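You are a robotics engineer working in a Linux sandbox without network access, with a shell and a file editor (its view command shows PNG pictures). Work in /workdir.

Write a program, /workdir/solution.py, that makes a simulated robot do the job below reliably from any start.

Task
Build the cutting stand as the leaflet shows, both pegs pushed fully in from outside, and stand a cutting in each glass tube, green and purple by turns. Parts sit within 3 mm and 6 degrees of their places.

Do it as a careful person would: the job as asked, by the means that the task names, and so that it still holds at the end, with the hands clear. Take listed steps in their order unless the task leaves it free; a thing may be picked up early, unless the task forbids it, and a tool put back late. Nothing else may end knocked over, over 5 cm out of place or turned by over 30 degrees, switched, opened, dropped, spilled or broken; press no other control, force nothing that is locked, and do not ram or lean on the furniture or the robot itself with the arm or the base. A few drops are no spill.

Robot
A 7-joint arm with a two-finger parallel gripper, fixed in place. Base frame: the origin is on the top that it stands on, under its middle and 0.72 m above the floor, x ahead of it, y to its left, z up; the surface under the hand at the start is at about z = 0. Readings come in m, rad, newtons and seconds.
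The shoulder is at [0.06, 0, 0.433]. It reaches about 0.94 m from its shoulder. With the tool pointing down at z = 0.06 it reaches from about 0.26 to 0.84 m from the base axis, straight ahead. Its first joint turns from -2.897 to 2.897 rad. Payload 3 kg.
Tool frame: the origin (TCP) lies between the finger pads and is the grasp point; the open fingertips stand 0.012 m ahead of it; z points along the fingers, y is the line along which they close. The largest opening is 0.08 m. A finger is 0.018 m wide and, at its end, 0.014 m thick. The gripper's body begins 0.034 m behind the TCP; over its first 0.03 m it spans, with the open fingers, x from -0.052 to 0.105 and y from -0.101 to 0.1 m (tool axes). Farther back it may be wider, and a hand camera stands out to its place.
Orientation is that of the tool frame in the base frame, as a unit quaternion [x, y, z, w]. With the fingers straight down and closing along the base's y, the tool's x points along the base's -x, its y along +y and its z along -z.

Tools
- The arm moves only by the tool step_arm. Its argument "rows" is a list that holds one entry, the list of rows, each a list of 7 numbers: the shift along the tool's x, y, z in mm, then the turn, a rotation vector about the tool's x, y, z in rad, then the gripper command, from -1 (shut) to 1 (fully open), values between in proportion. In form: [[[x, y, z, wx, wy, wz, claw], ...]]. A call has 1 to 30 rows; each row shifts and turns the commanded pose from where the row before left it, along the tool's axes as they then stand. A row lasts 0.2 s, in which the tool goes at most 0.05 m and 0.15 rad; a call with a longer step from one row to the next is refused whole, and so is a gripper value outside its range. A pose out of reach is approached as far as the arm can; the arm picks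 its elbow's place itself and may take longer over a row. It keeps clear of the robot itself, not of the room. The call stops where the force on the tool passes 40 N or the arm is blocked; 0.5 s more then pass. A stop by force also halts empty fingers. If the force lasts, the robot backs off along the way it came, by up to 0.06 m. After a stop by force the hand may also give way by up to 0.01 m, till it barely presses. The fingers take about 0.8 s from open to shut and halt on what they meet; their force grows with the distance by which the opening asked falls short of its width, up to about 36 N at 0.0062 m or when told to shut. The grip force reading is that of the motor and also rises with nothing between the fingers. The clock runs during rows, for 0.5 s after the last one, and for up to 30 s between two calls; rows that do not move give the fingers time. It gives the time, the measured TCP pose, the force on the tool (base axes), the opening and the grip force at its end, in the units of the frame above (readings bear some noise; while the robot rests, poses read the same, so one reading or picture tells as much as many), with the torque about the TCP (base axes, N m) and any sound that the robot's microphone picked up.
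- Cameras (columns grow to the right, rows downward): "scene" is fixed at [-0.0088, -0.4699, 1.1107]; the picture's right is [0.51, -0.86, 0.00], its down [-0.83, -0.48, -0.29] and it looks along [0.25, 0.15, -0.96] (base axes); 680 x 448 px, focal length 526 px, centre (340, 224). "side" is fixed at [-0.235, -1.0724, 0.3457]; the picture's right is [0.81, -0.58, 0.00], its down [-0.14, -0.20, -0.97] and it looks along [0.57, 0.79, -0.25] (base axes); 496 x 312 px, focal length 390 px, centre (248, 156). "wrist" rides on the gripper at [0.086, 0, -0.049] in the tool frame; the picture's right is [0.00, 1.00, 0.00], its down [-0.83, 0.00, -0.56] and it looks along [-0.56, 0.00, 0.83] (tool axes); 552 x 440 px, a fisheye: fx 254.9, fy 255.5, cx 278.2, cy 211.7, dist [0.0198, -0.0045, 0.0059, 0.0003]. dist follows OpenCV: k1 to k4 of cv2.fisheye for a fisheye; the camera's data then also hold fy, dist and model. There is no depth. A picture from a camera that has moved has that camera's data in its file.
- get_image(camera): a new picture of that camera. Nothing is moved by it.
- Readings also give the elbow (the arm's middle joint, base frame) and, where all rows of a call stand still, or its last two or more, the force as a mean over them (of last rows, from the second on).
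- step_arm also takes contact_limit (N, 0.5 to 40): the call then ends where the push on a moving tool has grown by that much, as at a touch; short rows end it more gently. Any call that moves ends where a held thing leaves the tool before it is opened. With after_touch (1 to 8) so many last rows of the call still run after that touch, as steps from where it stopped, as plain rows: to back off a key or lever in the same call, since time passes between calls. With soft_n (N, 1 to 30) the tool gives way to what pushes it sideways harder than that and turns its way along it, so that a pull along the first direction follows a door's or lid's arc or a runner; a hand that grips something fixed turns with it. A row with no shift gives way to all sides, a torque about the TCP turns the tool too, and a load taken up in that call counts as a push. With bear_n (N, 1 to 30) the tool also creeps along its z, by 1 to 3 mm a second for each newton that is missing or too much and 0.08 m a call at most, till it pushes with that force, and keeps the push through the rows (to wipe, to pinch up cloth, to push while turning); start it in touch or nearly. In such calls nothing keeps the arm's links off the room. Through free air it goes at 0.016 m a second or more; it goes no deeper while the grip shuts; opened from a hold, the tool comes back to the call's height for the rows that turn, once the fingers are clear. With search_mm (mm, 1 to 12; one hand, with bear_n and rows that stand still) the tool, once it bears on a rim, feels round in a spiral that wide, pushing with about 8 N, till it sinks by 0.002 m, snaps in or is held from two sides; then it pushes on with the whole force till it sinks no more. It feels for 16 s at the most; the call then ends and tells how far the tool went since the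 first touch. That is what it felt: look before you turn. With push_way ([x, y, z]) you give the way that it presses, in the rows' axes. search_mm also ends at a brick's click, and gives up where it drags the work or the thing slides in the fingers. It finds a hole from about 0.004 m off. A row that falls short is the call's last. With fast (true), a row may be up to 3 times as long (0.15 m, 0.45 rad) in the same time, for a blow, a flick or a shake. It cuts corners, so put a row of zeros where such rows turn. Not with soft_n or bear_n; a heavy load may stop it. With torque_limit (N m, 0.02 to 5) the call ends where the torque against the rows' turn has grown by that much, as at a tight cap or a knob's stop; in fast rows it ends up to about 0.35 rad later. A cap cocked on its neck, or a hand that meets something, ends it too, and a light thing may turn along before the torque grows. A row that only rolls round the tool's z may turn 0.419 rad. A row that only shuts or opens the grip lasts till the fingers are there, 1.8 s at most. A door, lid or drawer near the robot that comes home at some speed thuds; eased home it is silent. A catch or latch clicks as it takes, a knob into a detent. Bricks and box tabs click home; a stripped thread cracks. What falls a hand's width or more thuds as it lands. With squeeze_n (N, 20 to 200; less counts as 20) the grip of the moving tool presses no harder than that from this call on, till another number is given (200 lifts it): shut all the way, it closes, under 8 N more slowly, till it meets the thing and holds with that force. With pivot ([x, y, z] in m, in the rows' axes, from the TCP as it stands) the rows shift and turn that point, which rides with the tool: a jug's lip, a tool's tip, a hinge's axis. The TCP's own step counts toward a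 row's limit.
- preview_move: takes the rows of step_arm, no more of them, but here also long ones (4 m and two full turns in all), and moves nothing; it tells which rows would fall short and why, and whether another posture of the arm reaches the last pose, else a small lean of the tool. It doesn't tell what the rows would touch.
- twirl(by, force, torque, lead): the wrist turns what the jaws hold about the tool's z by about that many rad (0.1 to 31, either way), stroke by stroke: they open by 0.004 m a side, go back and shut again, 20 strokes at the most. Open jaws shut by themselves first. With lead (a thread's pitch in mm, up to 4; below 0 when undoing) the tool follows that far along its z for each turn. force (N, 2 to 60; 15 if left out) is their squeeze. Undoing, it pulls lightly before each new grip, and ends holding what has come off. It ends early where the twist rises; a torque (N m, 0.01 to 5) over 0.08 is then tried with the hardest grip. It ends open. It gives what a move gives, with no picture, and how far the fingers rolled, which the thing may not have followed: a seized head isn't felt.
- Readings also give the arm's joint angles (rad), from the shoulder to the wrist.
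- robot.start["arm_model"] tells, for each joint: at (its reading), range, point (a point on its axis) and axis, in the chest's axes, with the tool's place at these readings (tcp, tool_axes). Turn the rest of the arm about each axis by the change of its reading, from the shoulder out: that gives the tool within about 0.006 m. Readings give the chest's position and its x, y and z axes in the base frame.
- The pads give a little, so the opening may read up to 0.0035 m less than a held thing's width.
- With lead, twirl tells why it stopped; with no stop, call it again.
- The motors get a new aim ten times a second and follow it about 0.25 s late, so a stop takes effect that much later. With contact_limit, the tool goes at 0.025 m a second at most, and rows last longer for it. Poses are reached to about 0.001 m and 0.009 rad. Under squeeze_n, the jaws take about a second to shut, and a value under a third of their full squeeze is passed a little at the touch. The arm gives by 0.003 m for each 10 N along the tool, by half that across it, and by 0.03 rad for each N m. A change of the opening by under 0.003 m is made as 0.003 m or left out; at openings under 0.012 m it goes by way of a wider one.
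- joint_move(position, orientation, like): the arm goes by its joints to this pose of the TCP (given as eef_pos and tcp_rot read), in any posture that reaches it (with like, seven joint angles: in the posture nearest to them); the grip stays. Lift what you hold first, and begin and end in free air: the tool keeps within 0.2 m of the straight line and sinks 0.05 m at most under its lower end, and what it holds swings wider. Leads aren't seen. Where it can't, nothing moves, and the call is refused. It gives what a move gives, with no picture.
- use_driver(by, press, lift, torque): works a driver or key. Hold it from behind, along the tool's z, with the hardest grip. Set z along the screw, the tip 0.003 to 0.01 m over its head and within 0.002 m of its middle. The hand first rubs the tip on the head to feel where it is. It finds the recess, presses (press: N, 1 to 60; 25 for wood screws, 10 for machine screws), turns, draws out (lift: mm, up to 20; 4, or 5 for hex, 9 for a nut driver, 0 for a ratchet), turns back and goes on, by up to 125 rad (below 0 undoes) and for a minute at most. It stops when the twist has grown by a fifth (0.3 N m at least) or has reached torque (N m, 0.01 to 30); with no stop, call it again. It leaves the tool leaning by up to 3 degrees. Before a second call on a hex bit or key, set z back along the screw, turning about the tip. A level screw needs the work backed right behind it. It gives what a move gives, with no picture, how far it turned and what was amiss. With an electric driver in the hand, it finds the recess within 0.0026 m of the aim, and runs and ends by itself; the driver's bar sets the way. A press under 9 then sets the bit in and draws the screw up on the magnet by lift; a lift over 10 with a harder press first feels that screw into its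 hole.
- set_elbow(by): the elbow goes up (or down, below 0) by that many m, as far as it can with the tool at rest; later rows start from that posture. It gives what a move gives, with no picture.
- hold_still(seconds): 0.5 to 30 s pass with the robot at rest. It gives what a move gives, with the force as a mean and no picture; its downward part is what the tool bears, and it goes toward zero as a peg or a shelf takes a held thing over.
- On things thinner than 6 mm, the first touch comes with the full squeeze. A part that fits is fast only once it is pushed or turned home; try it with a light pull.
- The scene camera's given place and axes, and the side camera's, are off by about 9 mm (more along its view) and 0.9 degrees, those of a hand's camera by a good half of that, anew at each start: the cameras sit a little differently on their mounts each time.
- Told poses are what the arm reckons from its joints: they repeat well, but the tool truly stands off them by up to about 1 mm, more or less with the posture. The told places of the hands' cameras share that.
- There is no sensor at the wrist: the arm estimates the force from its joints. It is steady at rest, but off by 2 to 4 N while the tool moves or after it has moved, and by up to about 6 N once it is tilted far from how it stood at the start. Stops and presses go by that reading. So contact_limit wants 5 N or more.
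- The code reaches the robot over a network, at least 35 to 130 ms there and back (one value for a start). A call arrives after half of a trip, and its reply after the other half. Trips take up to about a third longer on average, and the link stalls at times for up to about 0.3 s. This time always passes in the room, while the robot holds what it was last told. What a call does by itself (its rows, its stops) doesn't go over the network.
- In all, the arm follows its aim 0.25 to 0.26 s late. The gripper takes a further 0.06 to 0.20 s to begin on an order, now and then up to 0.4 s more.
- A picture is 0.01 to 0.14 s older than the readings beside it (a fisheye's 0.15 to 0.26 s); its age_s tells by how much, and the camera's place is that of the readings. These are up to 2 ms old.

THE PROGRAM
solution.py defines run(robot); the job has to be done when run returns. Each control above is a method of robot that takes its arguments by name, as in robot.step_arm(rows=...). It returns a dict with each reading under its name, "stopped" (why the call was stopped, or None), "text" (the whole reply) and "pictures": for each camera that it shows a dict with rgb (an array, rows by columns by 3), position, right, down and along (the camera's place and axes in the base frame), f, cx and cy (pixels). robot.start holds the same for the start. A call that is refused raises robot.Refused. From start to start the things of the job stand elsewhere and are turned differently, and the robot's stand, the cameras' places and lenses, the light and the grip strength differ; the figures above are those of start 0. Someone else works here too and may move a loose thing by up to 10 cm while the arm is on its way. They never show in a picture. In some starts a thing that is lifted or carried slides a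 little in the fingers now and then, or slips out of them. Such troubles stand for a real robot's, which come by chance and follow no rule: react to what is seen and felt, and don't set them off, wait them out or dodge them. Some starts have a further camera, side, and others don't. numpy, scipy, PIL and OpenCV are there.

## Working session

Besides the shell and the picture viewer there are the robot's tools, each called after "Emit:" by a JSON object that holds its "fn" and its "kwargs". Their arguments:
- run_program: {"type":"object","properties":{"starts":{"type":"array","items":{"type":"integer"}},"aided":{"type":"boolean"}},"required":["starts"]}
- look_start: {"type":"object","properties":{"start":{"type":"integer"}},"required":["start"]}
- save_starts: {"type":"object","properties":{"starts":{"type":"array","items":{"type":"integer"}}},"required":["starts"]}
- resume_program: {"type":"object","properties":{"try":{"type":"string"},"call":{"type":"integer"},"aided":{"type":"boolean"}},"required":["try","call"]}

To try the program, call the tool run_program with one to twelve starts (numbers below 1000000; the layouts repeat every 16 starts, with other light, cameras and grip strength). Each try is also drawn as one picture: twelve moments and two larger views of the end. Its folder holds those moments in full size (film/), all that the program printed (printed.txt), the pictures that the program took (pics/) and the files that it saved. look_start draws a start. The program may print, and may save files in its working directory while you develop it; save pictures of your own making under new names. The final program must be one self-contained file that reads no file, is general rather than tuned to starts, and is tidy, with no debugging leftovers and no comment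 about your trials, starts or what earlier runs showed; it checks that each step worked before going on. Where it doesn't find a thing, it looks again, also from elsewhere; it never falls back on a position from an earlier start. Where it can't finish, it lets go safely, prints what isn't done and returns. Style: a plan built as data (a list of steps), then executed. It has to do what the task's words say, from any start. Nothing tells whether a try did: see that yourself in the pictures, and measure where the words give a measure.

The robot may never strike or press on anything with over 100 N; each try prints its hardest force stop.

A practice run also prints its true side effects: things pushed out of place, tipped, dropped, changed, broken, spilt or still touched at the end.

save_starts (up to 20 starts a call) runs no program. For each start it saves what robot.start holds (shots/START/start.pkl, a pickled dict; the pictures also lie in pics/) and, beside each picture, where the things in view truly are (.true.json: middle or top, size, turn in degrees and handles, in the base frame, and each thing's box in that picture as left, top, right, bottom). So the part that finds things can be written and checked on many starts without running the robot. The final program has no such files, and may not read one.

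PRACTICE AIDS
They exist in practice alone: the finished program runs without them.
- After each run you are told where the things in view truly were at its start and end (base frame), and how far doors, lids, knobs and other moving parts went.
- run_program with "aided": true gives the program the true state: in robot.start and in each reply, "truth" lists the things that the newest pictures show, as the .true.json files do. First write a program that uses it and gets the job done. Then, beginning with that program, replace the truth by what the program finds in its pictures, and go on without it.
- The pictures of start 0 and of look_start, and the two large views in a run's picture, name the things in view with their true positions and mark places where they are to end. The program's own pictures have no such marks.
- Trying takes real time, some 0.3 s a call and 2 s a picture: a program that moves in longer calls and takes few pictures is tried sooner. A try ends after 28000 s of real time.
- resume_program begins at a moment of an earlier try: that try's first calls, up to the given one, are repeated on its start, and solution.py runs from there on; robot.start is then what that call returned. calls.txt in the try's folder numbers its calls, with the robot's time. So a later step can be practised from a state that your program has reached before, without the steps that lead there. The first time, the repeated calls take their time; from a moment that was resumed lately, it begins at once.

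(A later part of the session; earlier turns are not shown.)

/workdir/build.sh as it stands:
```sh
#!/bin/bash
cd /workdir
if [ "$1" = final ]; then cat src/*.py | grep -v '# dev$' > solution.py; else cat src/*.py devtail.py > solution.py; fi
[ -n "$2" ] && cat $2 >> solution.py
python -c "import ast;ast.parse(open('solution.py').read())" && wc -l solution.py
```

```bash
cd /workdir && cat src/75_work.py && cat src/55_plan.py
```

```text
# ---------------------------------------------------------------- handling the parts

PLACED = spread([2, 2, 1.2], [0.25, 0.25, 1])           # the stand, as a close picture may show it
RESTING = spread([3, 3, 1], [0.7, 0.7, 4])              # a loose part, likewise
IN_HAND = spread([0.45, 0.3, 0.45], 0.35)               # a held part, in the tool's axes
PLAY = {"end": spread([0.4, 0.4, 0.2], [0.3, 0.6, 1]), "rail": spread([0.4, 0.4, 0.2], [0.5, 0.1, 0.15]),
        "peg": spread([2, 0.4, 0.4], [4, 2, 2]), "tube": spread([0.6, 0.6, 0.5], [0.5, 0.5, 1])}
# How things may have moved since the last look: a loose part, the stand, a part in the fingers.
NUDGES = mixes([steps(12, 2), steps(12, 2), 0], [0, 0, steps(8, 2)])
SHOVES = mixes([steps(20, 1), steps(5, 1), 0], [0, 0, steps(1.5, 0.5)])
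SLIDES = mixes([steps(6, 1), 0, steps(6, 1)], [0, steps(12, 0.5), 0])
# Pushed along its length, the stand leans on its loose ends before it slides.
LEANS = np.concatenate([shove @ (np.eye(4) + np.multiply.outer(steps(0.08, 0.01), np.outer([1, 0, 0, 0], [0, 0, 1, 0])))
                        for shove in mixes([steps(12, 1), steps(2, 1), 0], [0, 0, steps(0.5, 0.5)])])
# The opening (m) and the squeeze (N) that a grip asks for. A stem is held by its give, as a shut grip would crush it.
CLASPS = collections.defaultdict(lambda: (0.0, 200), tube=(0.0, 25), cutting=(0.002, 200))


class Handler:
    """Takes parts, keeps track of them in the hand and lets them go."""

    def __init__(self, bench):
        self.bench, self.arm, self.base = bench, bench.arm, bench.base
        self.homes = {}         # where each part on the stand belongs, in the base's axes
        self.part = None        # the part in the hand ...
        self.grip = None        # ... the grip on it ...
        self.anchor = None      # ... and where it should be in the tool's axes
        self.view = None        # the last picture of the stand ...
        self.stand = None       # ... and its pose in it, with its lean
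        self.way_out = []       # poses of the tool that lead back to free air
        self.missed = []        # things to be searched for
        self.close_ups = {}     # the last close pictures of the cutting that is to be taken next
        self.origins = {}       # where the things that may be slid aside stood at first
        self.put_off = set()    # the cuttings that have been left for later
        self.snags = collections.Counter()      # how much oftener taking a part has failed than it was given more room

    def lose(self, body, why, stray=30):
        """Notes that a thing has to be searched for, and gives the trouble that this is."""
        if body is self.part:
            self.part = None
        else:
            self.bench.suspect(body, stray)
        self.homes.pop(body, None)
        self.bench.lose(body)
        self.missed.append(body)
        return Trouble(f"the {body.name} {why}")

    def holding(self):
        return self.arm.squeeze > 3 and abs(self.arm.width + 0.001 - self.grip.width) < 0.0035

    def check_hold(self):
        if self.part and not self.holding():
            raise self.lose(self.part, "slipped out of the fingers")

    def glide(self, corners, touch=12, speed=0.06):
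        arrived = self.arm.glide(corners, speed, touch, rest=True)
        self.check_hold()
        return arrived

    def ease(self, corners, touch):
        """Glides, and takes the last bit slowly, as it ends close to something hard."""
        near = blend(corners[-1], corners[-2], min(0.005 / gap(*corners[-2:])[0], 1))
        return self.glide(corners[:-1] + [near], touch) and self.glide(corners[-1:], touch, 0.008)

    def leave(self):
        """Takes the hand back to free air."""
        way, self.way_out = self.way_out, []
        for T in way:
            if not any(self.glide([T], touch) for touch in (10, 20)):
                raise Trouble("the hand is caught")

    # ------------------------------------------------------------ looking

    def recognise(self, part, views):
        """Measures where a loose part rests, and makes sure that the last of the views shows it there."""
        T, bodies, board = part.at(), self.bench.bodies, self.bench.board
        before = part.T, board.T
        if part.kind == "cutting":
            fit_cutting(part, views, bodies, spread([2, 2, 3], [1.5, 1.5, 10]))
            match = cutting_match(part, views[-1:], bodies)
        elif part.parent is board:      # its rack tells more of a glass tube's place than its own faint edges
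            match, _ = track(board, self.bench.levelled(board), PLACED, NUDGES, views, bodies, [(part, part.T, PLAY["tube"])])
            part.T, board.T = inv(self.bench.levelled(board)) @ part.at(), self.bench.levelled(board)
        else:
            upright = inv(pose(T[:3, 3])) @ T
            match, _ = track(part, part.T, in_axes(T, RESTING), inv(upright) @ NUDGES @ upright, views, bodies)
        note("recognise", part.name, match, show(inv(T) @ part.at()))  # dev
        if match.share < 0.5 or match.count < 4:
            part.T, board.T = before
            raise self.lose(part, "isn't where it was", 60)

    def examine(self, part):
        """Measures a loose part closely, from two sides."""
        views = []
        for _ in range(2):
            views.append(self.bench.look_at(self.bench.outline(part), 0.2, views, steep=0.4, stem=part.at()[:3, 2]))
        self.recognise(part, views)
        self.close_ups = {part: views}

    def measure_held(self, view):
        part, bodies, last = self.part, self.bench.bodies, self.part.T
        if part.kind == "cutting":
            pads = frame(self.grip.T[2, 3] * EZ, EZ, np.cross(self.anchor[1, :3], EZ))
            swivel = 1.5 if view.shows(carry(view.tool @ self.anchor, BARE[:1]), bodies)[0] else 0.1
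            for wide in (spread([0.5, 0.4, 2.5], [0.7, swivel, 8]), spread([2, 0.4, 5], [1, 8, 16])):
                part.T = self.anchor
                match = fit_cutting(part, [view], bodies, wide, pads)
                if stem_shows(part, [view], bodies, 1):
                    break
            else:
                part.T = last
        else:
            pieces = len(view.edges(part, bodies))
            if pieces < 8:
                return
            sags = pose(np.outer(np.arange(0, 26, 0.5) * MM, unit(self.arm.T[2, :3] * [-1, 0, -1])))
            for slides in {"peg": [SLIDES], "tube": [sags]}.get(part.kind, [sags, SLIDES]):
                match, slid = track(part, self.anchor, in_axes(part.T, IN_HAND), inv(part.T) @ slides @ part.T,
                                    [view], bodies, doubt=0.12 + 4 / pieces)
                if slid:
                    self.anchor = part.T
                if match.share > 0.7:
                    break
        note("    held", round(match.share, 2), match.count, show(part.T @ self.grip.T))  # dev

    def measure(self):
        """Looks, and measures the part in the hand and the stand with what is on it. Tells whether the stand showed."""
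        view, bench, base = self.arm.look(), self.bench, self.base
        self.check_hold()
        if self.part:
            self.measure_held(view)
        pegging = self.part and self.part.kind == "peg"
        hooked = pegging and abs((inv(base.T) @ self.part.at() @ spot(*TIPS["peg"][0]))[0, 3]) < (END_AT + 6) * MM
        riders = [(body, home, PLAY[body.kind]) for body, home in self.homes.items() if body.kind in PLAY]
        before = {body: body.T for body in bench.group(base)}
        match, jumped = track(base, bench.levelled(base), PLACED, LEANS if pegging else SHOVES, [view], bench.bodies, riders)
        upright = abs(base.T[2, 3] - BASE_TOP * MM) < 0.004 and np.abs(base.T[2, :2]).max() < 1.3 * DEG
        found = match.share > 0.55 and upright
        if not found:
            for body, T in before.items():
                body.T = T
        self.view, self.stand, (x, y, _, position) = view, base.T, base.T[:3].T
        base.T = frame(position, np.cross(x, y), x)
        if hooked:      # a peg in its hole may lift the stand a little, and mustn't follow it up
            base.T[2] = before[base][2]
        note("    stand", round(match.share, 2), match.count, jumped, show(base.T), "lean", round(x @ self.stand[:3, 2] / DEG, 1))  # dev
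        return found or match.count < 15

    def find_stand(self):
        """Makes sure that the stand is where it's thought to be, if need be by a look from elsewhere."""
        if not self.measure():
            last, q = self.base.T, self.arm.q
            trouble = self.lose(self.base, "has moved", 100)
            self.tidy_up()
            if self.base not in self.bench.bodies or gap(last, self.base.T)[0] > 0.005 or gap(last, self.base.T)[1] > 2 * DEG:
                raise trouble
            self.bench.go(q)
            self.measure()

    # ------------------------------------------------------------ taking and letting go

    def come(self, q, opening):
        """Takes the empty hand to a posture, and sets its opening."""
        if opening < self.arm.opening:
            self.arm.jaws(opening)
        self.bench.go(q)
        if opening > self.arm.opening:
            self.arm.jaws(opening)

    def fetch(self, take):
        """Takes a part, unless a last look shows it too far from where the take was planned."""
        arm, part, grip = self.arm, take.part, take.grip
        planned = part.at() @ grip.T
        self.bench.tried.append(planned)
        if part.kind == "cutting":      # counted from shut, the jaws' steps lead to a stem's clasp without an overshoot
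            arm.jaws(0.0, 200)
        self.come(take.q, grip.opening)
        views = self.close_ups.pop(part, []) + [arm.look()]
        self.recognise(part, views)
        tool = part.at() @ grip.T
        if part.kind in ("tube", "cutting"):
            tool = moved(planned, carry(part.at(), grip.T[2, 3] * EZ) - carry(planned @ inv(grip.T), grip.T[2, 3] * EZ))
        distance, angle = gap(planned, tool)
        if distance > 0.005 or angle > 6 * DEG:
            self.close_ups = {part: views} if part.kind == "cutting" else {}
            self.bench.tried.pop()
            return
        self.way_out = shifted(tool, take.approach[::-1])
        self.snags[part] += 1
        self.ease(shifted(tool, take.approach + [0 * EZ]), 10)
        if gap(arm.T, tool)[0] > 0.003:
            raise self.lose(part, "couldn't be reached")
        arm.jaws(*CLASPS[part.kind])
        self.grip = grip
        note("width", arm.width, "squeeze", arm.squeeze, "off", show(inv(tool) @ arm.T))  # dev
        if not self.holding():
            arm.jaws(grip.opening)
            raise self.lose(part, "wasn't caught")
        self.anchor = pinched(part.kind, inv(arm.T) @ part.at(), grip)
        self.part, part.parent, part.T = part, arm.hand, self.anchor
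        self.way_out = shifted(arm.aim, take.lift)
        self.leave()
        self.bench.tried.pop()
        self.snags[part] = 0

    def drag(self, body, slide):
        """Slides a large thing over the table."""
        arm, bench, self.grip = self.arm, self.bench, slide.grip
        self.come(slide.q, slide.grip.opening)
        match, _ = track(body, bench.levelled(body), PLACED, NUDGES, [arm.look()], bench.bodies)
        note("drag", body.name, match, show(body.T), show(slide.goal))  # dev
        if match.share < 0.55:
            raise self.lose(body, "has moved", 100)
        tool = bench.levelled(body) @ slide.grip.T
        self.way_out = [moved(tool, 0.06 * EZ)]
        self.glide(self.way_out + [tool], 6)
        arm.jaws(*CLASPS[body.kind])
        note("width", arm.width, "squeeze", arm.squeeze, "off", show(inv(tool) @ arm.T))  # dev
        if self.holding():
            start = arm.T
            self.glide([slide.goal @ inv(bench.levelled(body)) @ arm.aim], 28)
            body.T = arm.T @ inv(start) @ body.T
        arm.jaws(slide.grip.opening)
        self.way_out = [moved(arm.aim, 0.06 * EZ)]
        self.lose(body, "was slid aside")

    def origin(self, body):
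        return self.origins.setdefault(body, self.bench.levelled(body))

    def sweep(self, move):
        """Pushes a cutting aside with the fingertips; if they land on its stem, they roll it along."""
        arm, (above, down, across, up) = self.arm, move.tools
        self.bench.tried.append(down)
        self.come(move.q, 0.0)
        self.way_out = [above]
        self.glide([above, down @ spot(0, 0, 1.5 * move.rolls)], 7)
        stroke = (across - down)[:3, 3]
        note("sweep", move.rolls, show(inv(down) @ arm.T), arm.force)  # dev
        if move.rolls:
            arm.wipe(stroke)
        else:
            self.glide([moved(arm.aim, stroke)], 8)
        note("swept", show(inv(across) @ arm.T), arm.force)  # dev
        arm.look()  # dev
        self.way_out = [moved(arm.aim, (up - across)[:3, 3])]

    def would_free(self, cutting, move, T, seat):
        """Whether a cutting could be taken if a move left it in this pose."""
        board = self.bench.board
        kept = cutting.parent, cutting.T, board.T
        cutting.parent, cutting.T, board.T = None, T, move.goal if isinstance(move, Slide) else board.T
        take, _ = self.choose([cutting], seat)
        cutting.parent, cutting.T, board.T = kept
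        return take is not None

    def plan_loosening(self, cutting, seat):
        """The best move to give a cutting more room, its pose after that, and whether it can be taken then."""
        options = list(itertools.islice(Loosener(self.bench, cutting).moves(self.origin(self.bench.board)), 8))
        if not options:
            raise Trouble(f"no way to take the {cutting.name}")
        for move, worth, T in options:
            if worth > -MM and self.would_free(cutting, move, T, seat):
                return move, T, True
        return options[0][0], options[0][2], False

    def loosen(self, cutting, seat):
        """Gives a cutting that the hand can't get at more room. If that looks hard, the other cuttings go first."""
        board, (move, T, frees) = self.bench.board, self.plan_loosening(cutting, seat)
        note("loosen", type(move).__name__, frees, show(inv(board.T) @ T))  # dev
        others = [part for part in self.bench.parts if part.kind == "cutting" and part.name != cutting.name and part not in self.homes]
        if others and not frees and cutting not in self.put_off:
            self.put_off.add(cutting)
            raise Trouble(f"the {cutting.name} is hard to get at")
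        self.snags[cutting] = max(self.snags[cutting] - 1, -1)
        if isinstance(move, Slide):
            self.drag(board, move)
        else:
            self.sweep(move)
        cutting.parent, cutting.T, self.close_ups = None, T, {}
        self.lose(cutting, "was moved aside", 40)

    def plan_put(self, seat):
        """How to put the held part at a seat; None if it can't be done with this grip."""
        return Planner(self.bench, self.part).best_put([self.grip._replace(T=inv(self.part.T))], seat)[1]
< truncated lines 287-393 >
...not bench.search(loose[0]):
                raise Trouble(f"the {name} is nowhere to be seen")
            known = known or loose[:1]
            take, direct = self.choose(known, seat)
            part = take.part if take else known[0]
            note("take", name, direct, take and (round(take.cost, 1), show(take.grip.T)))  # dev
            if part.kind == "cutting" and part not in self.close_ups:
                self.examine(part)
            elif take:
                self.fetch(take)
                if self.part and not direct:
                    self.park(seat)
            elif part.kind == "cutting":
                self.loosen(part, seat)
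            else:
                raise Trouble(f"no way to take the {name}")
        raise Trouble(f"the {name} can't be brought to its place")


# ---------------------------------------------------------------- ways to take a part and to put it

Take = collections.namedtuple("Take", "part grip approach lift q cost")
Put = collections.namedtuple("Put", "goal way retreat q cost")
Slide = collections.namedtuple("Slide", "grip goal q cost")
Seat = collections.namedtuple("Seat", "goals way")      # goals(grip) gives the part's poses and their costs
# How near to the robot and to tall things the stand and the tray may be left, and how far they may be slid and turned.
LEEWAY = {"base": (0.105, 0.05, (0.02, 0.042, 0.065, 0.09), 36), "tray": (0.078, 0.0, (0.02, 0.042), 24)}
BOARD_MIDDLE = spot(0, 65, 0)


def shifted(T, shifts):
    return [moved(T, shift) for shift in shifts]


class Planner:
    """Finds how a part can be taken from where it is and put at a seat, with the bench as it stands."""

    def __init__(self, bench, part, grazing=False):
        """With grazing, the hand may just touch the table, the board and the leaflet."""
        self.bench, self.part = bench, part
        self.room = bench.room([part])
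        if grazing:
            self.room.least[np.isin(self.room.kinds, ("table", "board", "leaflet"))] = -0.3 * MM
        self.outside = bench.room([part] + bench.group(bench.base) + [bench.board] * (part.kind == "tube"))
        self.brush = (4 if part.kind == "cutting" else 1) * MM      # how far the part's blocks may be cut into

    def hand_tightness(self, tools, options):
        """For tool poses, each with its grip, how tight it is for the open hand, and how far from upright."""
        cost = np.where(spare_reach(tools) > 0, 0.6 * np.arccos(-tools[:, 2, 2].clip(-1, 1)) ** 2, np.inf)
        openings = np.array([grip.opening for grip in options])
        for opening in np.unique(openings):
            some = (openings == opening) & np.isfinite(cost)
            cost[some] += self.room.tightness(tools[some], hand_shape(opening))
        return cost

    def lifts(self):
        """Ways, as shifts, by which the part itself gets free: straight up, or a little up, aside and up."""
        T, shape = self.part.at(), self.part.shape
        resting = self.room.gaps(T[None], shape)[0].clip(None, 0) - 1.5 * self.brush

        def rise(shift, heights, clear):
            return next((shift + h * EZ for h in heights if self.room.gap(moved(T, shift + h * EZ)[None], shape)[0] > clear),
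                        shift + heights[-1] * EZ)

        free = rise(0 * EZ, (0.012, 0.026, 0.048), 0.003)
        ways = [[free]] + [[free, free + far * heading(yaw_of(T) + angle * DEG)]
                           for far in (0.03, 0.06, 0.11) for angle in range(0, 360, 45)]
        found = []
        for way in ways:
            way = way + [rise(way[-1], (0.05, 0.075, 0.1, 0.13), SWING_MARGIN)]
            poses = line_up(shifted(T, [0 * EZ] + way), 0.006)
            cost = self.room.tightness(poses, shape, resting).max() + self.room.tightness(poses[-1:], shape)[0]
            found.append((cost + (len(way) > 2) * (1 + 5 * np.linalg.norm(way[1][:2])), way))
        return sorted((entry for entry in found if np.isfinite(entry[0])), key=lambda entry: entry[0])

    def ways_out(self, tool, hand, T, more=()):
        """The ways, as shifts, by which the open hand gets clear of the part at T, each with its cost."""
        own, back = Room([Body("own", self.part.shape, T)]), -tool[:3, 2]
        if self.part.kind == "cutting" and T[2, 2] > 0.7:       # a rising hand would lift it by its leaves
            level = unit(back * [1, 1, 0])
            ways = [[0.06 * level], [0.045 * level, 0.045 * level + 0.06 * back], [0.045 * level, 0.045 * level + 0.07 * EZ]]
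        else:
            ways = [[0.06 * back], [0.06 * EZ], [0.025 * back, 0.025 * back + 0.06 * EZ]]
        for way in (*ways, *more):
            poses = line_up(shifted(tool, [0 * EZ] + way), 0.006)
            cost, gaps = self.room.tightness(poses, hand)[2:].max(), own.gap(poses, hand)
            if np.isfinite(cost) and gaps.min() > min(gaps[0], 0) - self.brush and self.room.gap(poses[-1:], hand)[0] > 0.005:
                yield cost, way

    def take(self, grip, lifts):
        """How to come at the part with a grip and to lift it; None where that can't be done."""
        tool, hand = self.part.at() @ grip.T, hand_shape(grip.opening)
        for extra, lift in lifts:
            tight = self.room.tightness(line_up(shifted(tool, [0 * EZ] + lift), 0.008), hand_shape(grip.width))
            if np.isfinite(tight.max()):
                for cost, way in self.ways_out(tool, hand, self.part.at(), [lift]):
                    effort, q = self.room.posture_path(shifted(tool, way[::-1] + [0 * EZ] + lift), [(hand, np.eye(4))])
                    if q is not None:
                        return Take(self.part, grip, way[::-1], lift, q[0], extra + tight[2:].max() + cost + effort)
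                return None
        return None

    def put(self, grip, goal, way):
        """How to bring the part to a goal along a way of shifts, and to leave it there; None where that can't be done."""
        tool, shape = goal @ grip.T, self.part.shape
        loads = [(hand_shape(grip.width), np.eye(4)), (shape, inv(grip.T))]
        poses = line_up(shifted(tool, way + [0 * EZ]), 0.008)
        resting = self.outside.gaps(goal[None], shape)[0].clip(0) - 2 * MM
        tight = self.room.tightness(poses, loads[0][0]).max() + self.outside.tightness(poses @ loads[1][1], shape, resting).max()
        if np.isfinite(tight):
            for cost, retreat in self.ways_out(tool, hand_shape(grip.opening), goal):
                effort, q = self.room.posture_path(shifted(tool, way + [0 * EZ] + retreat), loads)
                return None if q is None else Put(goal, way, retreat, q[0], tight + cost + effort)
        return None

    def goals(self, options, seat):
        """Every pair of a grip and a goal at which the hand has room, as (cost, index of the grip, goal)."""
        entries = [(cost, index, goal) for index, grip in enumerate(options) for goal, cost in zip(*seat.goals(grip))]
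        costs, indices, goals = (np.array(column) for column in zip(*entries))
        tools = goals @ np.array([grip.T for grip in options])[indices]
        costs = costs + self.hand_tightness(tools, [options[index] for index in indices])
        return [entry for entry in zip(costs, indices, goals) if np.isfinite(entry[0])]

    def best_put(self, options, seat):
        """The best of these grips for putting the part at a seat, and how to do it; (None, None) if none will do."""
        grip, best = None, None
        for cost, index, goal in sorted(self.goals(options, seat), key=lambda entry: entry[0]):
            if best and cost > best.cost - 0.1:
                break
            put = self.put(options[index], goal, seat.way)
            if put and (not best or cost + put.cost < best.cost):
                grip, best = options[index], put._replace(cost=cost + put.cost)
        return grip, best

    def best_take(self, options, seat):
        """The best way to take the part such that it can then be put at the seat; None if there is none."""
        tools, lifts, own = self.part.at() @ np.array([grip.T for grip in options]), self.lifts(), Room([self.part])
        costs = np.array([grip.cost for grip in options]) + self.hand_tightness(tools, options)
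        for failed in self.bench.tried:
            costs += 2 * np.exp(-np.linalg.norm((tools - failed)[:, :3] * [2, 2, 2, 40], axis=(1, 2)))
        order = [index for index in np.argsort(costs)[:np.isfinite(costs).sum()]
                 if own.gap(tools[index, None], hand_shape(options[index].opening))[0] > MM - self.brush]
        takes, puts, best, tried = {}, {}, None, 0
        for batch in np.array_split(order, len(order) // 120 + 1) if order and lifts else ():
            if best:
                break
            pairs = [(costs[batch[k]] + cost, batch[k], goal) for cost, k, goal in self.goals([options[i] for i in batch], seat)]
            for cost, index, goal in sorted(pairs, key=lambda entry: entry[0]):
                if best and (cost > best.cost - 0.5 or tried > 60):
                    break
                key = np.round(goal @ options[index].T, 3).tobytes()
                if takes.get(index, True) is None or puts.get(key, True) is None:
                    continue
                tried += bool(best)
                if index not in takes:
                    takes[index] = self.take(options[index], lifts)
                if takes[index] and key not in puts:
                    puts[key] = self.put(options[index], goal, seat.way)
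                if takes[index] and puts[key] and (not best or cost + takes[index].cost + puts[key].cost < best.cost):
                    best = takes[index]._replace(cost=cost + takes[index].cost + puts[key].cost)
        return best

    def slide(self, options, goal):
        """The best way to slide the part over the table to a goal with one of these grips; None if there is none."""
        group, found = self.bench.group(self.part), []
        room, riders = self.bench.room(group), Room(group[1:] + [self.bench.table])
        for grip in options:
            hand, (start, end) = hand_shape(grip.opening), np.array([self.part.at(), goal]) @ grip.T
            corners = [moved(start, 0.06 * EZ), start, end, moved(end, 0.06 * EZ)]
            cost = grip.cost + room.tightness(line_up(corners), hand).max() + riders.tightness(start[None], hand)[0]
            effort, q = room.posture_path(corners, [(hand, np.eye(4))]) if np.isfinite(cost) else (np.inf, None)
            if q is not None:
                found.append(Slide(grip, goal, q[0], cost + effort))
        return min(found, key=lambda slide: slide.cost, default=None)

    def free_slide(self, goals):
        """The slide to the first of these goals that the part gets to without running into anything; or None."""
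        room = self.bench.room(self.bench.group(self.part) + [self.bench.table])
        for goal in goals:
            gaps = room.gap(line_up([self.part.T, goal], 0.005, 0.03), self.part.shape)
            slide = gaps.min() >= min(gaps[0], 0.01) and gaps[-1] > 0.01 and self.slide(grips(self.part.kind), goal)
            if slide:
                return slide
        return None

    def elbow_room(self, origin, points):
        """A short slide that gives these points of the part (mm) more room; None if they have enough."""
        bench, T, (from_robot, from_others, reaches, turn) = self.bench, self.part.T, LEEWAY[self.part.kind]
        goals = np.array([T] + [moved(origin @ turned(yaw * DEG), far * heading(way * DEG))
                                for far in reaches for way in range(0, 360, 30) for yaw in steps(turn, 6)])
        places = (np.array([[x, y, 0, 1000] for x, y in points]) * MM @ goals.transpose(0, 2, 1))[..., :3] * [1, 1, 0] + 0.09 * EZ
        tall = [body for body in bench.bodies if body.kind in ("tube", "leaflet", "cutting")]
        robot, others = (ball_gaps(places, np.zeros(len(points)), Room(bodies).blocks).min(2) for bodies in ([bench.mounting], tall))
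        if robot[0].min() > from_robot and others[0].min() >= from_others:
            return None
        cost = (((from_robot + 0.045 - robot).clip(0) / 0.03) ** 2 + ((0.08 - others).clip(0) / 0.03) ** 2).sum(1)
        cost += (((np.linalg.norm(places, axis=-1) - 0.67).clip(0) / 0.04) ** 2).sum(1)
        cost += np.linalg.norm((goals - T)[:, :3] * [0.5, 0.5, 0, 8], axis=(1, 2))
        return self.free_slide(goals[np.argsort(cost)[:(cost < cost[0] - 1).sum()]])

    def way_back(self, origin):
        """A slide that takes the board back to its first pose, or else nearer to it; None if it is near enough."""
        def strayed(T):
            return np.linalg.norm(gap(origin @ BOARD_MIDDLE, T @ BOARD_MIDDLE) / np.array([0.03, 18 * DEG]))

        now = strayed(self.part.T)
        goals = [origin @ BOARD_MIDDLE @ pose(far * heading(way * DEG), yaw * DEG * EZ) @ inv(BOARD_MIDDLE)
                 for far in (0, 0.012, 0.024, 0.04, 0.06) for way in range(0, 360, 30 if far else 360) for yaw in steps(60, 7.5)]
        return None if now < 1 else self.free_slide(sorted((T for T in goals if strayed(T) < now - 0.4), key=strayed))

    def parking(self, shunned=()):
        """A seat on a free part of the table, unlike the shunned poses, or for a tube in its rack."""
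        bench, part = self.bench, self.part
        if part.kind == "tube":
            holes = [bench.board.T @ spot(x, 0, SHEET + 1, yaw) for x in RACK_HOLES for yaw in range(0, 360, 30)]
            return Seat(lambda grip: (holes, np.zeros(len(holes))), [0.125 * EZ])
        row = np.linspace(bench.tray.T[:3, 3], bench.board.T[:3, 3], 16)
        spots = (row[:, None] + np.outer(steps(0.24, 0.04), bench.board.T[:3, 1])).reshape(-1, 3) * [1, 1, 0]
        free = ball_gaps(spots[:, None] + 0.03 * EZ, np.zeros(1), bench.room([part, bench.table]).blocks).min((1, 2))
        cost = ((np.linalg.norm(spots, axis=1) - 0.52) / 0.15) ** 2 + ((0.17 - free).clip(0) / 0.03) ** 2
        up = part.at()[2, :3]
        if part.kind != "cutting":
            ups = [np.round(up / np.abs(up).max() / 1.999)]
        else:
            ups = np.array([unit(up * [1, 1, 0])] if abs(up[2]) < 0.7 else [EX, -EX, EY, -EY]) + 0.08 * EZ
        goals, costs = [], []
        for up, index, yaw in itertools.product(ups, np.argsort(cost)[:4], np.arange(12) * 30 * DEG):
            T = turned(yaw) @ inv(frame((0, 0, 0), up, np.roll(up, 1)))
            middles, axes, half = placed(T[None], part.shape)
            lowest = (middles[:, 2] - (np.abs(axes[:, 2]) * half).sum(1)).min()
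            for drop in np.array([1.2, 7, 14, 24]) * MM:
                goals.append(moved(T, spots[index] - middles[0] * [1, 1, 0] + (drop - lowest) * EZ))
                costs.append(cost[index] - 30 * lowest + 300 * drop + (part.kind == "cutting") * (1 + T[:3, 2] @ unit(spots[index])))
        for T in shunned:
            costs = costs + 4 * np.exp(-np.linalg.norm((goals - T)[:, :2] * [1.5, 1.5, 1.5, 8], axis=(1, 2)))
        return Seat(lambda grip: (goals, costs), [0.06 * EZ])
```

```bash
cd /workdir && ls runs | tail -20; grep -n "" runs/073_start30038/log.txt | sed -n '1,5p'; grep -n -E "^ *(49[0-9]|50[0-9]|51[0-2]) " runs/073_start30038/log.txt | cut -c1-260; cat mkres.py; cat restore.py; cat t106.py
```

```text
070_start30031
070_start30032
070_start30033
071_start30025
071_start30027
072_start30027
073_start30027
073_start30028
073_start30034
073_start30035
073_start30036
073_start30037
073_start30038
073_start30039
073_start30040
073_start30041
073_start30042
073_start30043
074_start30038
075_start30038
1:[0] === step survey of the table t 0 cpu 0
2:[27] === step room round the base t 49.3 cpu 30
3:[27] === step end in the base t 49.3 cpu 30
4:[27] take end True (np.float64(0.4), array([  0.,   0.,  86., 180.,  30.,  90.]))
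5:[31] recognise end Match(share=0.8150752373431859, count=95) [ 0.31  0.22  0.4  -0.02  0.04  0.66]
"""python mkres.py run n extra.py : dev build that restores the bench as noted at call n, then runs go(worker) of extra.py"""
import sys,pickle,base64,subprocess,glob
run,n,extra=sys.argv[1],int(sys.argv[2]),sys.argv[3]
f=open(sorted(glob.glob(f'/workdir/runs/{run}*/notes.pkl'))[0],'rb'); N=[]
while True:
    try: N.append(pickle.load(f))
    except Exception: break
st=[x for x in N if x[0]<=n][-1]
print('state from note',st[0],st[1])
code=f'''
import base64 as _b64
_STATE=_pickle.loads(_b64.b64decode({base64.b64encode(pickle.dumps(st[2]))!r}))
'''+open('/workdir/restore.py').read()+open(extra).read()
open('/tmp/extra_res.py','w').write(code)
subprocess.run(['/workdir/build.sh','dev','/tmp/extra_res.py'])
def restore(robot):
    r = robot.hold_still(seconds=0.5)
    robot.start = dict(r); robot.start['pictures'] = {c: robot.get_image(camera=c)['pictures'][c] for c in ('wrist', 'scene')}
    arm = Arm(robot); bench = Bench(arm); w = Builder(bench)
    for k, T in _STATE['mounts'].items(): arm.mounts[k].T = T
    pool = [bench.board, bench.tray, bench.base, bench.leaflet, bench.counter] + bench.parts + bench.bodies
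    by = {'hand': arm.hand, 'board': bench.board, 'tray': bench.tray, 'base': bench.base, None: None}
    every = []; bench.bodies = []
    for (name, kind, col, W, T, par), known in zip(_STATE['bodies'], _STATE['known']):
        c = [b for b in pool if b.name == name]
        if c: b = c[0]; pool.remove(b)
        else: b = Body(name, cutting_shape(), kind=kind, colour=col); bench.parts.append(b)
        b.T, b.parent = T, by[par]; every.append(b)
        if known: bench.bodies.append(b)
        if par == 'hand': w.part = b
    arm.opening = _STATE['opening']; w.anchor = _STATE['anchor']; w.way_out = _STATE['way_out']
    if _STATE['grip']: w.grip = Grip(*_STATE['grip'])
    for k, T in _STATE['homes']: w.homes[every[k]] = T
    _S['bench'] = bench; _S['worker'] = w
    return w
def carry_on(w, stages=99):
    i, j = _STATE['step']
    for stage in ([PLAN[i][j:]] + PLAN[i + 1:])[:stages]:
        if work_through(stage, w): print('FAILED'); break
def go(w): carry_on(w)
def _run(robot):
    go(restore(robot))
def truths(robot, cams=('wrist', 'scene')):
    out = {}
    for c in cams:
        for t in robot.get_image(camera=c).get('truth', []):
            out[(t['name'], tuple(t['centre']))] = t
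    return list(out.values())
from dev import *
N=notes('073_start30038')
for n,t,st in N:
    if 497<=n<=513: print(n,t,show(st['tool']))
st=[s for n,t,s in N if n==500][0]
for (name,kind,col,W,T,par),k in zip(st['bodies'],st['known']): print(name,k,show(W),par)
for s in (counter_shape,leaflet_shape,table_shape,mounting_shape): print(s.__name__,np.array(s().blocks)*1000)
```

```bash
cd /workdir && grep -E "^\[(49[0-9]|50[0-9]|51[0-2])\]" runs/073_start30038/log.txt | cut -c1-260; sed -n '495,512p' runs/073_start30038/calls.txt | cut -c1-400; ./py t106.py; cat devtail.py; ls runs/075_start30038 runs/074_start30038
```

```text
[492] recognise green cutting Match(share=np.float64(1.0), count=46) [ 0.02 -0.44 -0.41 -0.57  0.05  4.53]
[492] take green cutting False (np.float64(2.6), array([ -4.35,   1.53,  40.91, 131.8 , -83.29,  27.1 ]))
[497] recognise green cutting Match(share=np.float64(1.0), count=44) [-1.1  -0.23 -0.01 -0.02  0.45  0.96]
[500] width 0.0041 squeeze 6.3 off [-0.08  0.09 -0.56  0.07  0.13 -0.03]
[505] === step purple cutting in tube 4 t 886.1 cpu 83
[508]     held 0.9 31 [11.23 -0.06  5.41  1.18 23.62 -5.41]
[510] === step green cutting in tube 5 t 891.3 cpu 83
495 862.6 s joint_move
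496 864.0 s step_arm
497 864.1 s get_image
498 867.6 s step_arm
499 869.4 s step_arm
500 870.8 s step_arm
501 872.3 s step_arm
502 878.4 s step_arm
503 882.8 s joint_move
504 884.0 s joint_move
505 886.1 s step_arm
506 887.7 s joint_move
507 888.5 s step_arm
508 888.5 s get_image
509 890.0 s joint_move
510 891.3 s step_arm
511 894.3 s joint_move
512 895.0 s step_arm
497 recognise [ 107.2   663.8    75.3  -179.83    2.4   175.76]
500 width [ 109.9   664.1    17.1  -179.86    2.41  175.76]
505 === step [ 533.2   314.5   300.8   179.81   -1.38 -145.67]
508     held [ 525.9   309.8    76.9   179.82   -0.55 -145.61]
510 === step [ 544.6   313.6    79.    179.96    6.34 -147.09]
513     held [ 315.3   279.7   287.6   178.81  -62.02 -157.52]
513     stand [ 315.3   279.7   287.6   178.81  -62.02 -157.52]
table True [0. 0. 0. 0. 0. 0.] None
mounting True [0. 0. 0. 0. 0. 0.] None
counter True [336.16 702.74  -0.27  -0.05   0.03  91.25] None
board True [335.65 703.     0.     0.     0.    91.29] None
tube True [319.87 392.48  18.     0.29  -0.18 -23.44] base
tube True [326.01 432.13  18.09   0.14   0.02   6.56] base
tube True [ 314.28  353.06   18.     -0.11   -0.03 -173.44] base
tube True [308.21 313.45  17.93  -0.23   0.01 126.56] base
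tube True [302.61 274.01  17.87   0.14  -0.01 111.56] base
tray True [ 286.38   17.13   -0.15    0.08    0.15 -176.47] None
lower rail True [314.29 352.95  50.98   0.14   0.07 -98.45] base
top rail True [314.28 352.93  93.     0.25   0.06 -98.46] base
end True [331.5  469.82  22.12   0.06  -0.   -98.15] base
end True [296.72 236.41  21.8    0.2   -0.13 -98.39] base
peg True [295.62 229.22 106.14   0.1   -0.42  82.42] base
peg True [332.3  476.17 106.44  -0.13   0.18 -98.33] base
base True [314.17 353.06  21.98  -0.06  -0.07  81.56] None
leaflet True [100.32 435.05   4.67 -29.89   0.35  91.85] None
green cutting True [319.19 434.88  24.16  -4.79   4.44 -94.25] base
green cutting True [ 116.42  588.22    9.34  -81.7   -73.4  -115.76] None
green cutting True [ 150.05  657.43   10.84   85.97   67.86 -102.83] None
purple cutting True [182.19 891.29   1.87 -82.63 -53.03 133.9 ] None
purple cutting True [254.77 407.92   2.16  78.65  68.88 -94.53] None
counter_shape [[277.5 812.   92.5 622.5 388.   92.5]
 [277.5 940.  225.  622.5 260.  225. ]]
leaflet_shape [[  0.   85.  148.5 210.   85.  148.5]]
table_shape [[   0.    0. -100. 2000. 2000.  100.]]
mounting_shape [[ -25.5   43.    84.   172.5  174.    16. ]
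 [-163.   170.   650.    32.    32.   550. ]
 [   0.     0.    34.   110.    45.    34. ]
 [   0.     0.    34.    85.    85.    34. ]
 [   0.     0.    34.    45.   110.    34. ]
 [  -6.     0.   145.    96.    96.    45. ]
 [  50.     0.   175.    80.    62.    75. ]]


# dev recorder
import pickle as _pickle, time as _time, traceback as _tb
np.set_printoptions(precision=2, suppress=True, linewidth=200)
_S = {'n': 0, 'bench': None, 't': 0}
import builtins as _bi, warnings as _w; _w.simplefilter("ignore", UserWarning)
def _log(*a):
    with open('log.txt', 'a') as f: _bi.print(*a, file=f)
_OUT = []
def print(*a):
    _log('!!', *a); _OUT.append(' '.join(map(str, a)))
def show(T): return np.concatenate([T[:3, 3] * 1000, Rotation.from_matrix(T[:3, :3]).as_euler('xyz', degrees=True)]).round(2)
def _state(bench):
    every = list(dict.fromkeys(bench.bodies + bench.parts)); w = _S.get('worker')
    return dict(known=[b in bench.bodies for b in every], homes=[(every.index(b), T) for b, T in w.homes.items()], opening=bench.arm.opening,
                grip=None if w.grip is None else tuple(w.grip), anchor=w.anchor, way_out=w.way_out, step=_S.get('step'), aim=bench.arm.aim,
                bodies=[(b.name, b.kind, b.colour, b.at().copy(), b.T.copy(), b.parent.name if b.parent else None) for b in every],
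                mounts={k: m.T.copy() for k, m in bench.arm.mounts.items()}, tool=bench.arm.T.copy())
def note(*a):
    _log(f'[{_S["n"]}]', *a)
    if _S['bench'] is not None:
        with open('notes.pkl', 'ab') as f: _pickle.dump((_S['n'], str(a[0]), _state(_S['bench'])), f)
_CAP = 14
def checkpoint(worker, step):
    if len(_OUT) > _CAP: raise RuntimeError('cap')
    _S['bench'] = worker.bench; _S['worker'] = worker; _S['step'] = [(i, j) for i, st in enumerate(PLAN) for j, x in enumerate(st) if x is step][0]
    note('=== step', step[0], 't', _S['t'], 'cpu', round(_time.process_time()))
class _Rec:
    def __init__(s, r):
        s.r, s.start, s.Refused, s.f = r, r.start, r.Refused, open('rec.pkl', 'wb')
        _pickle.dump(('start', {}, dict(r.start)), s.f)
    def __getattr__(s, name):
        def call(**kw):
            _S['n'] += 1
            try:
                out = getattr(s.r, name)(**kw)
            except s.Refused as e:
                _pickle.dump((name, kw, str(e)), s.f); s.f.flush(); _log(f'  [{_S["n"]}] REFUSED {name}: {e}'); raise
            _pickle.dump((name, kw, dict(out)), s.f); s.f.flush()
            _S['t'] = out.get('time_s', _S['t'])
            if name != 'get_image' and out.get('stopped'): _log(f'  [{_S["n"]}] STOP {out["stopped"].replace("stopped in ", "").replace(": the force on the tool changed by as much as was asked; the commanded pose now lies on the row" + chr(39) + "s line, as far along as the tool got", " touch")} F={out.get("force")}')
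            if name != 'get_image' and 'sound' in out.get('text', ''): _log(f'  [{_S["n"]}]', [l for l in out['text'].split('\n') if 'sound' in l])
            return out
        return call
_run = run
def run(robot):
    t = _time.time()
    try:
        _run(_Rec(robot))
    except Exception:
        print(_tb.format_exc())
    _bi.print(len(_OUT), 'messages; last:', ' | '.join(x[-400:] if 'Traceback' in x else x[:90] for x in _OUT[-2:]), 'real', round(_time.time() - t))
runs/074_start30038:
pics

runs/075_start30038:
calls.txt
film
film.png
pics
printed.txt
solution.py
```

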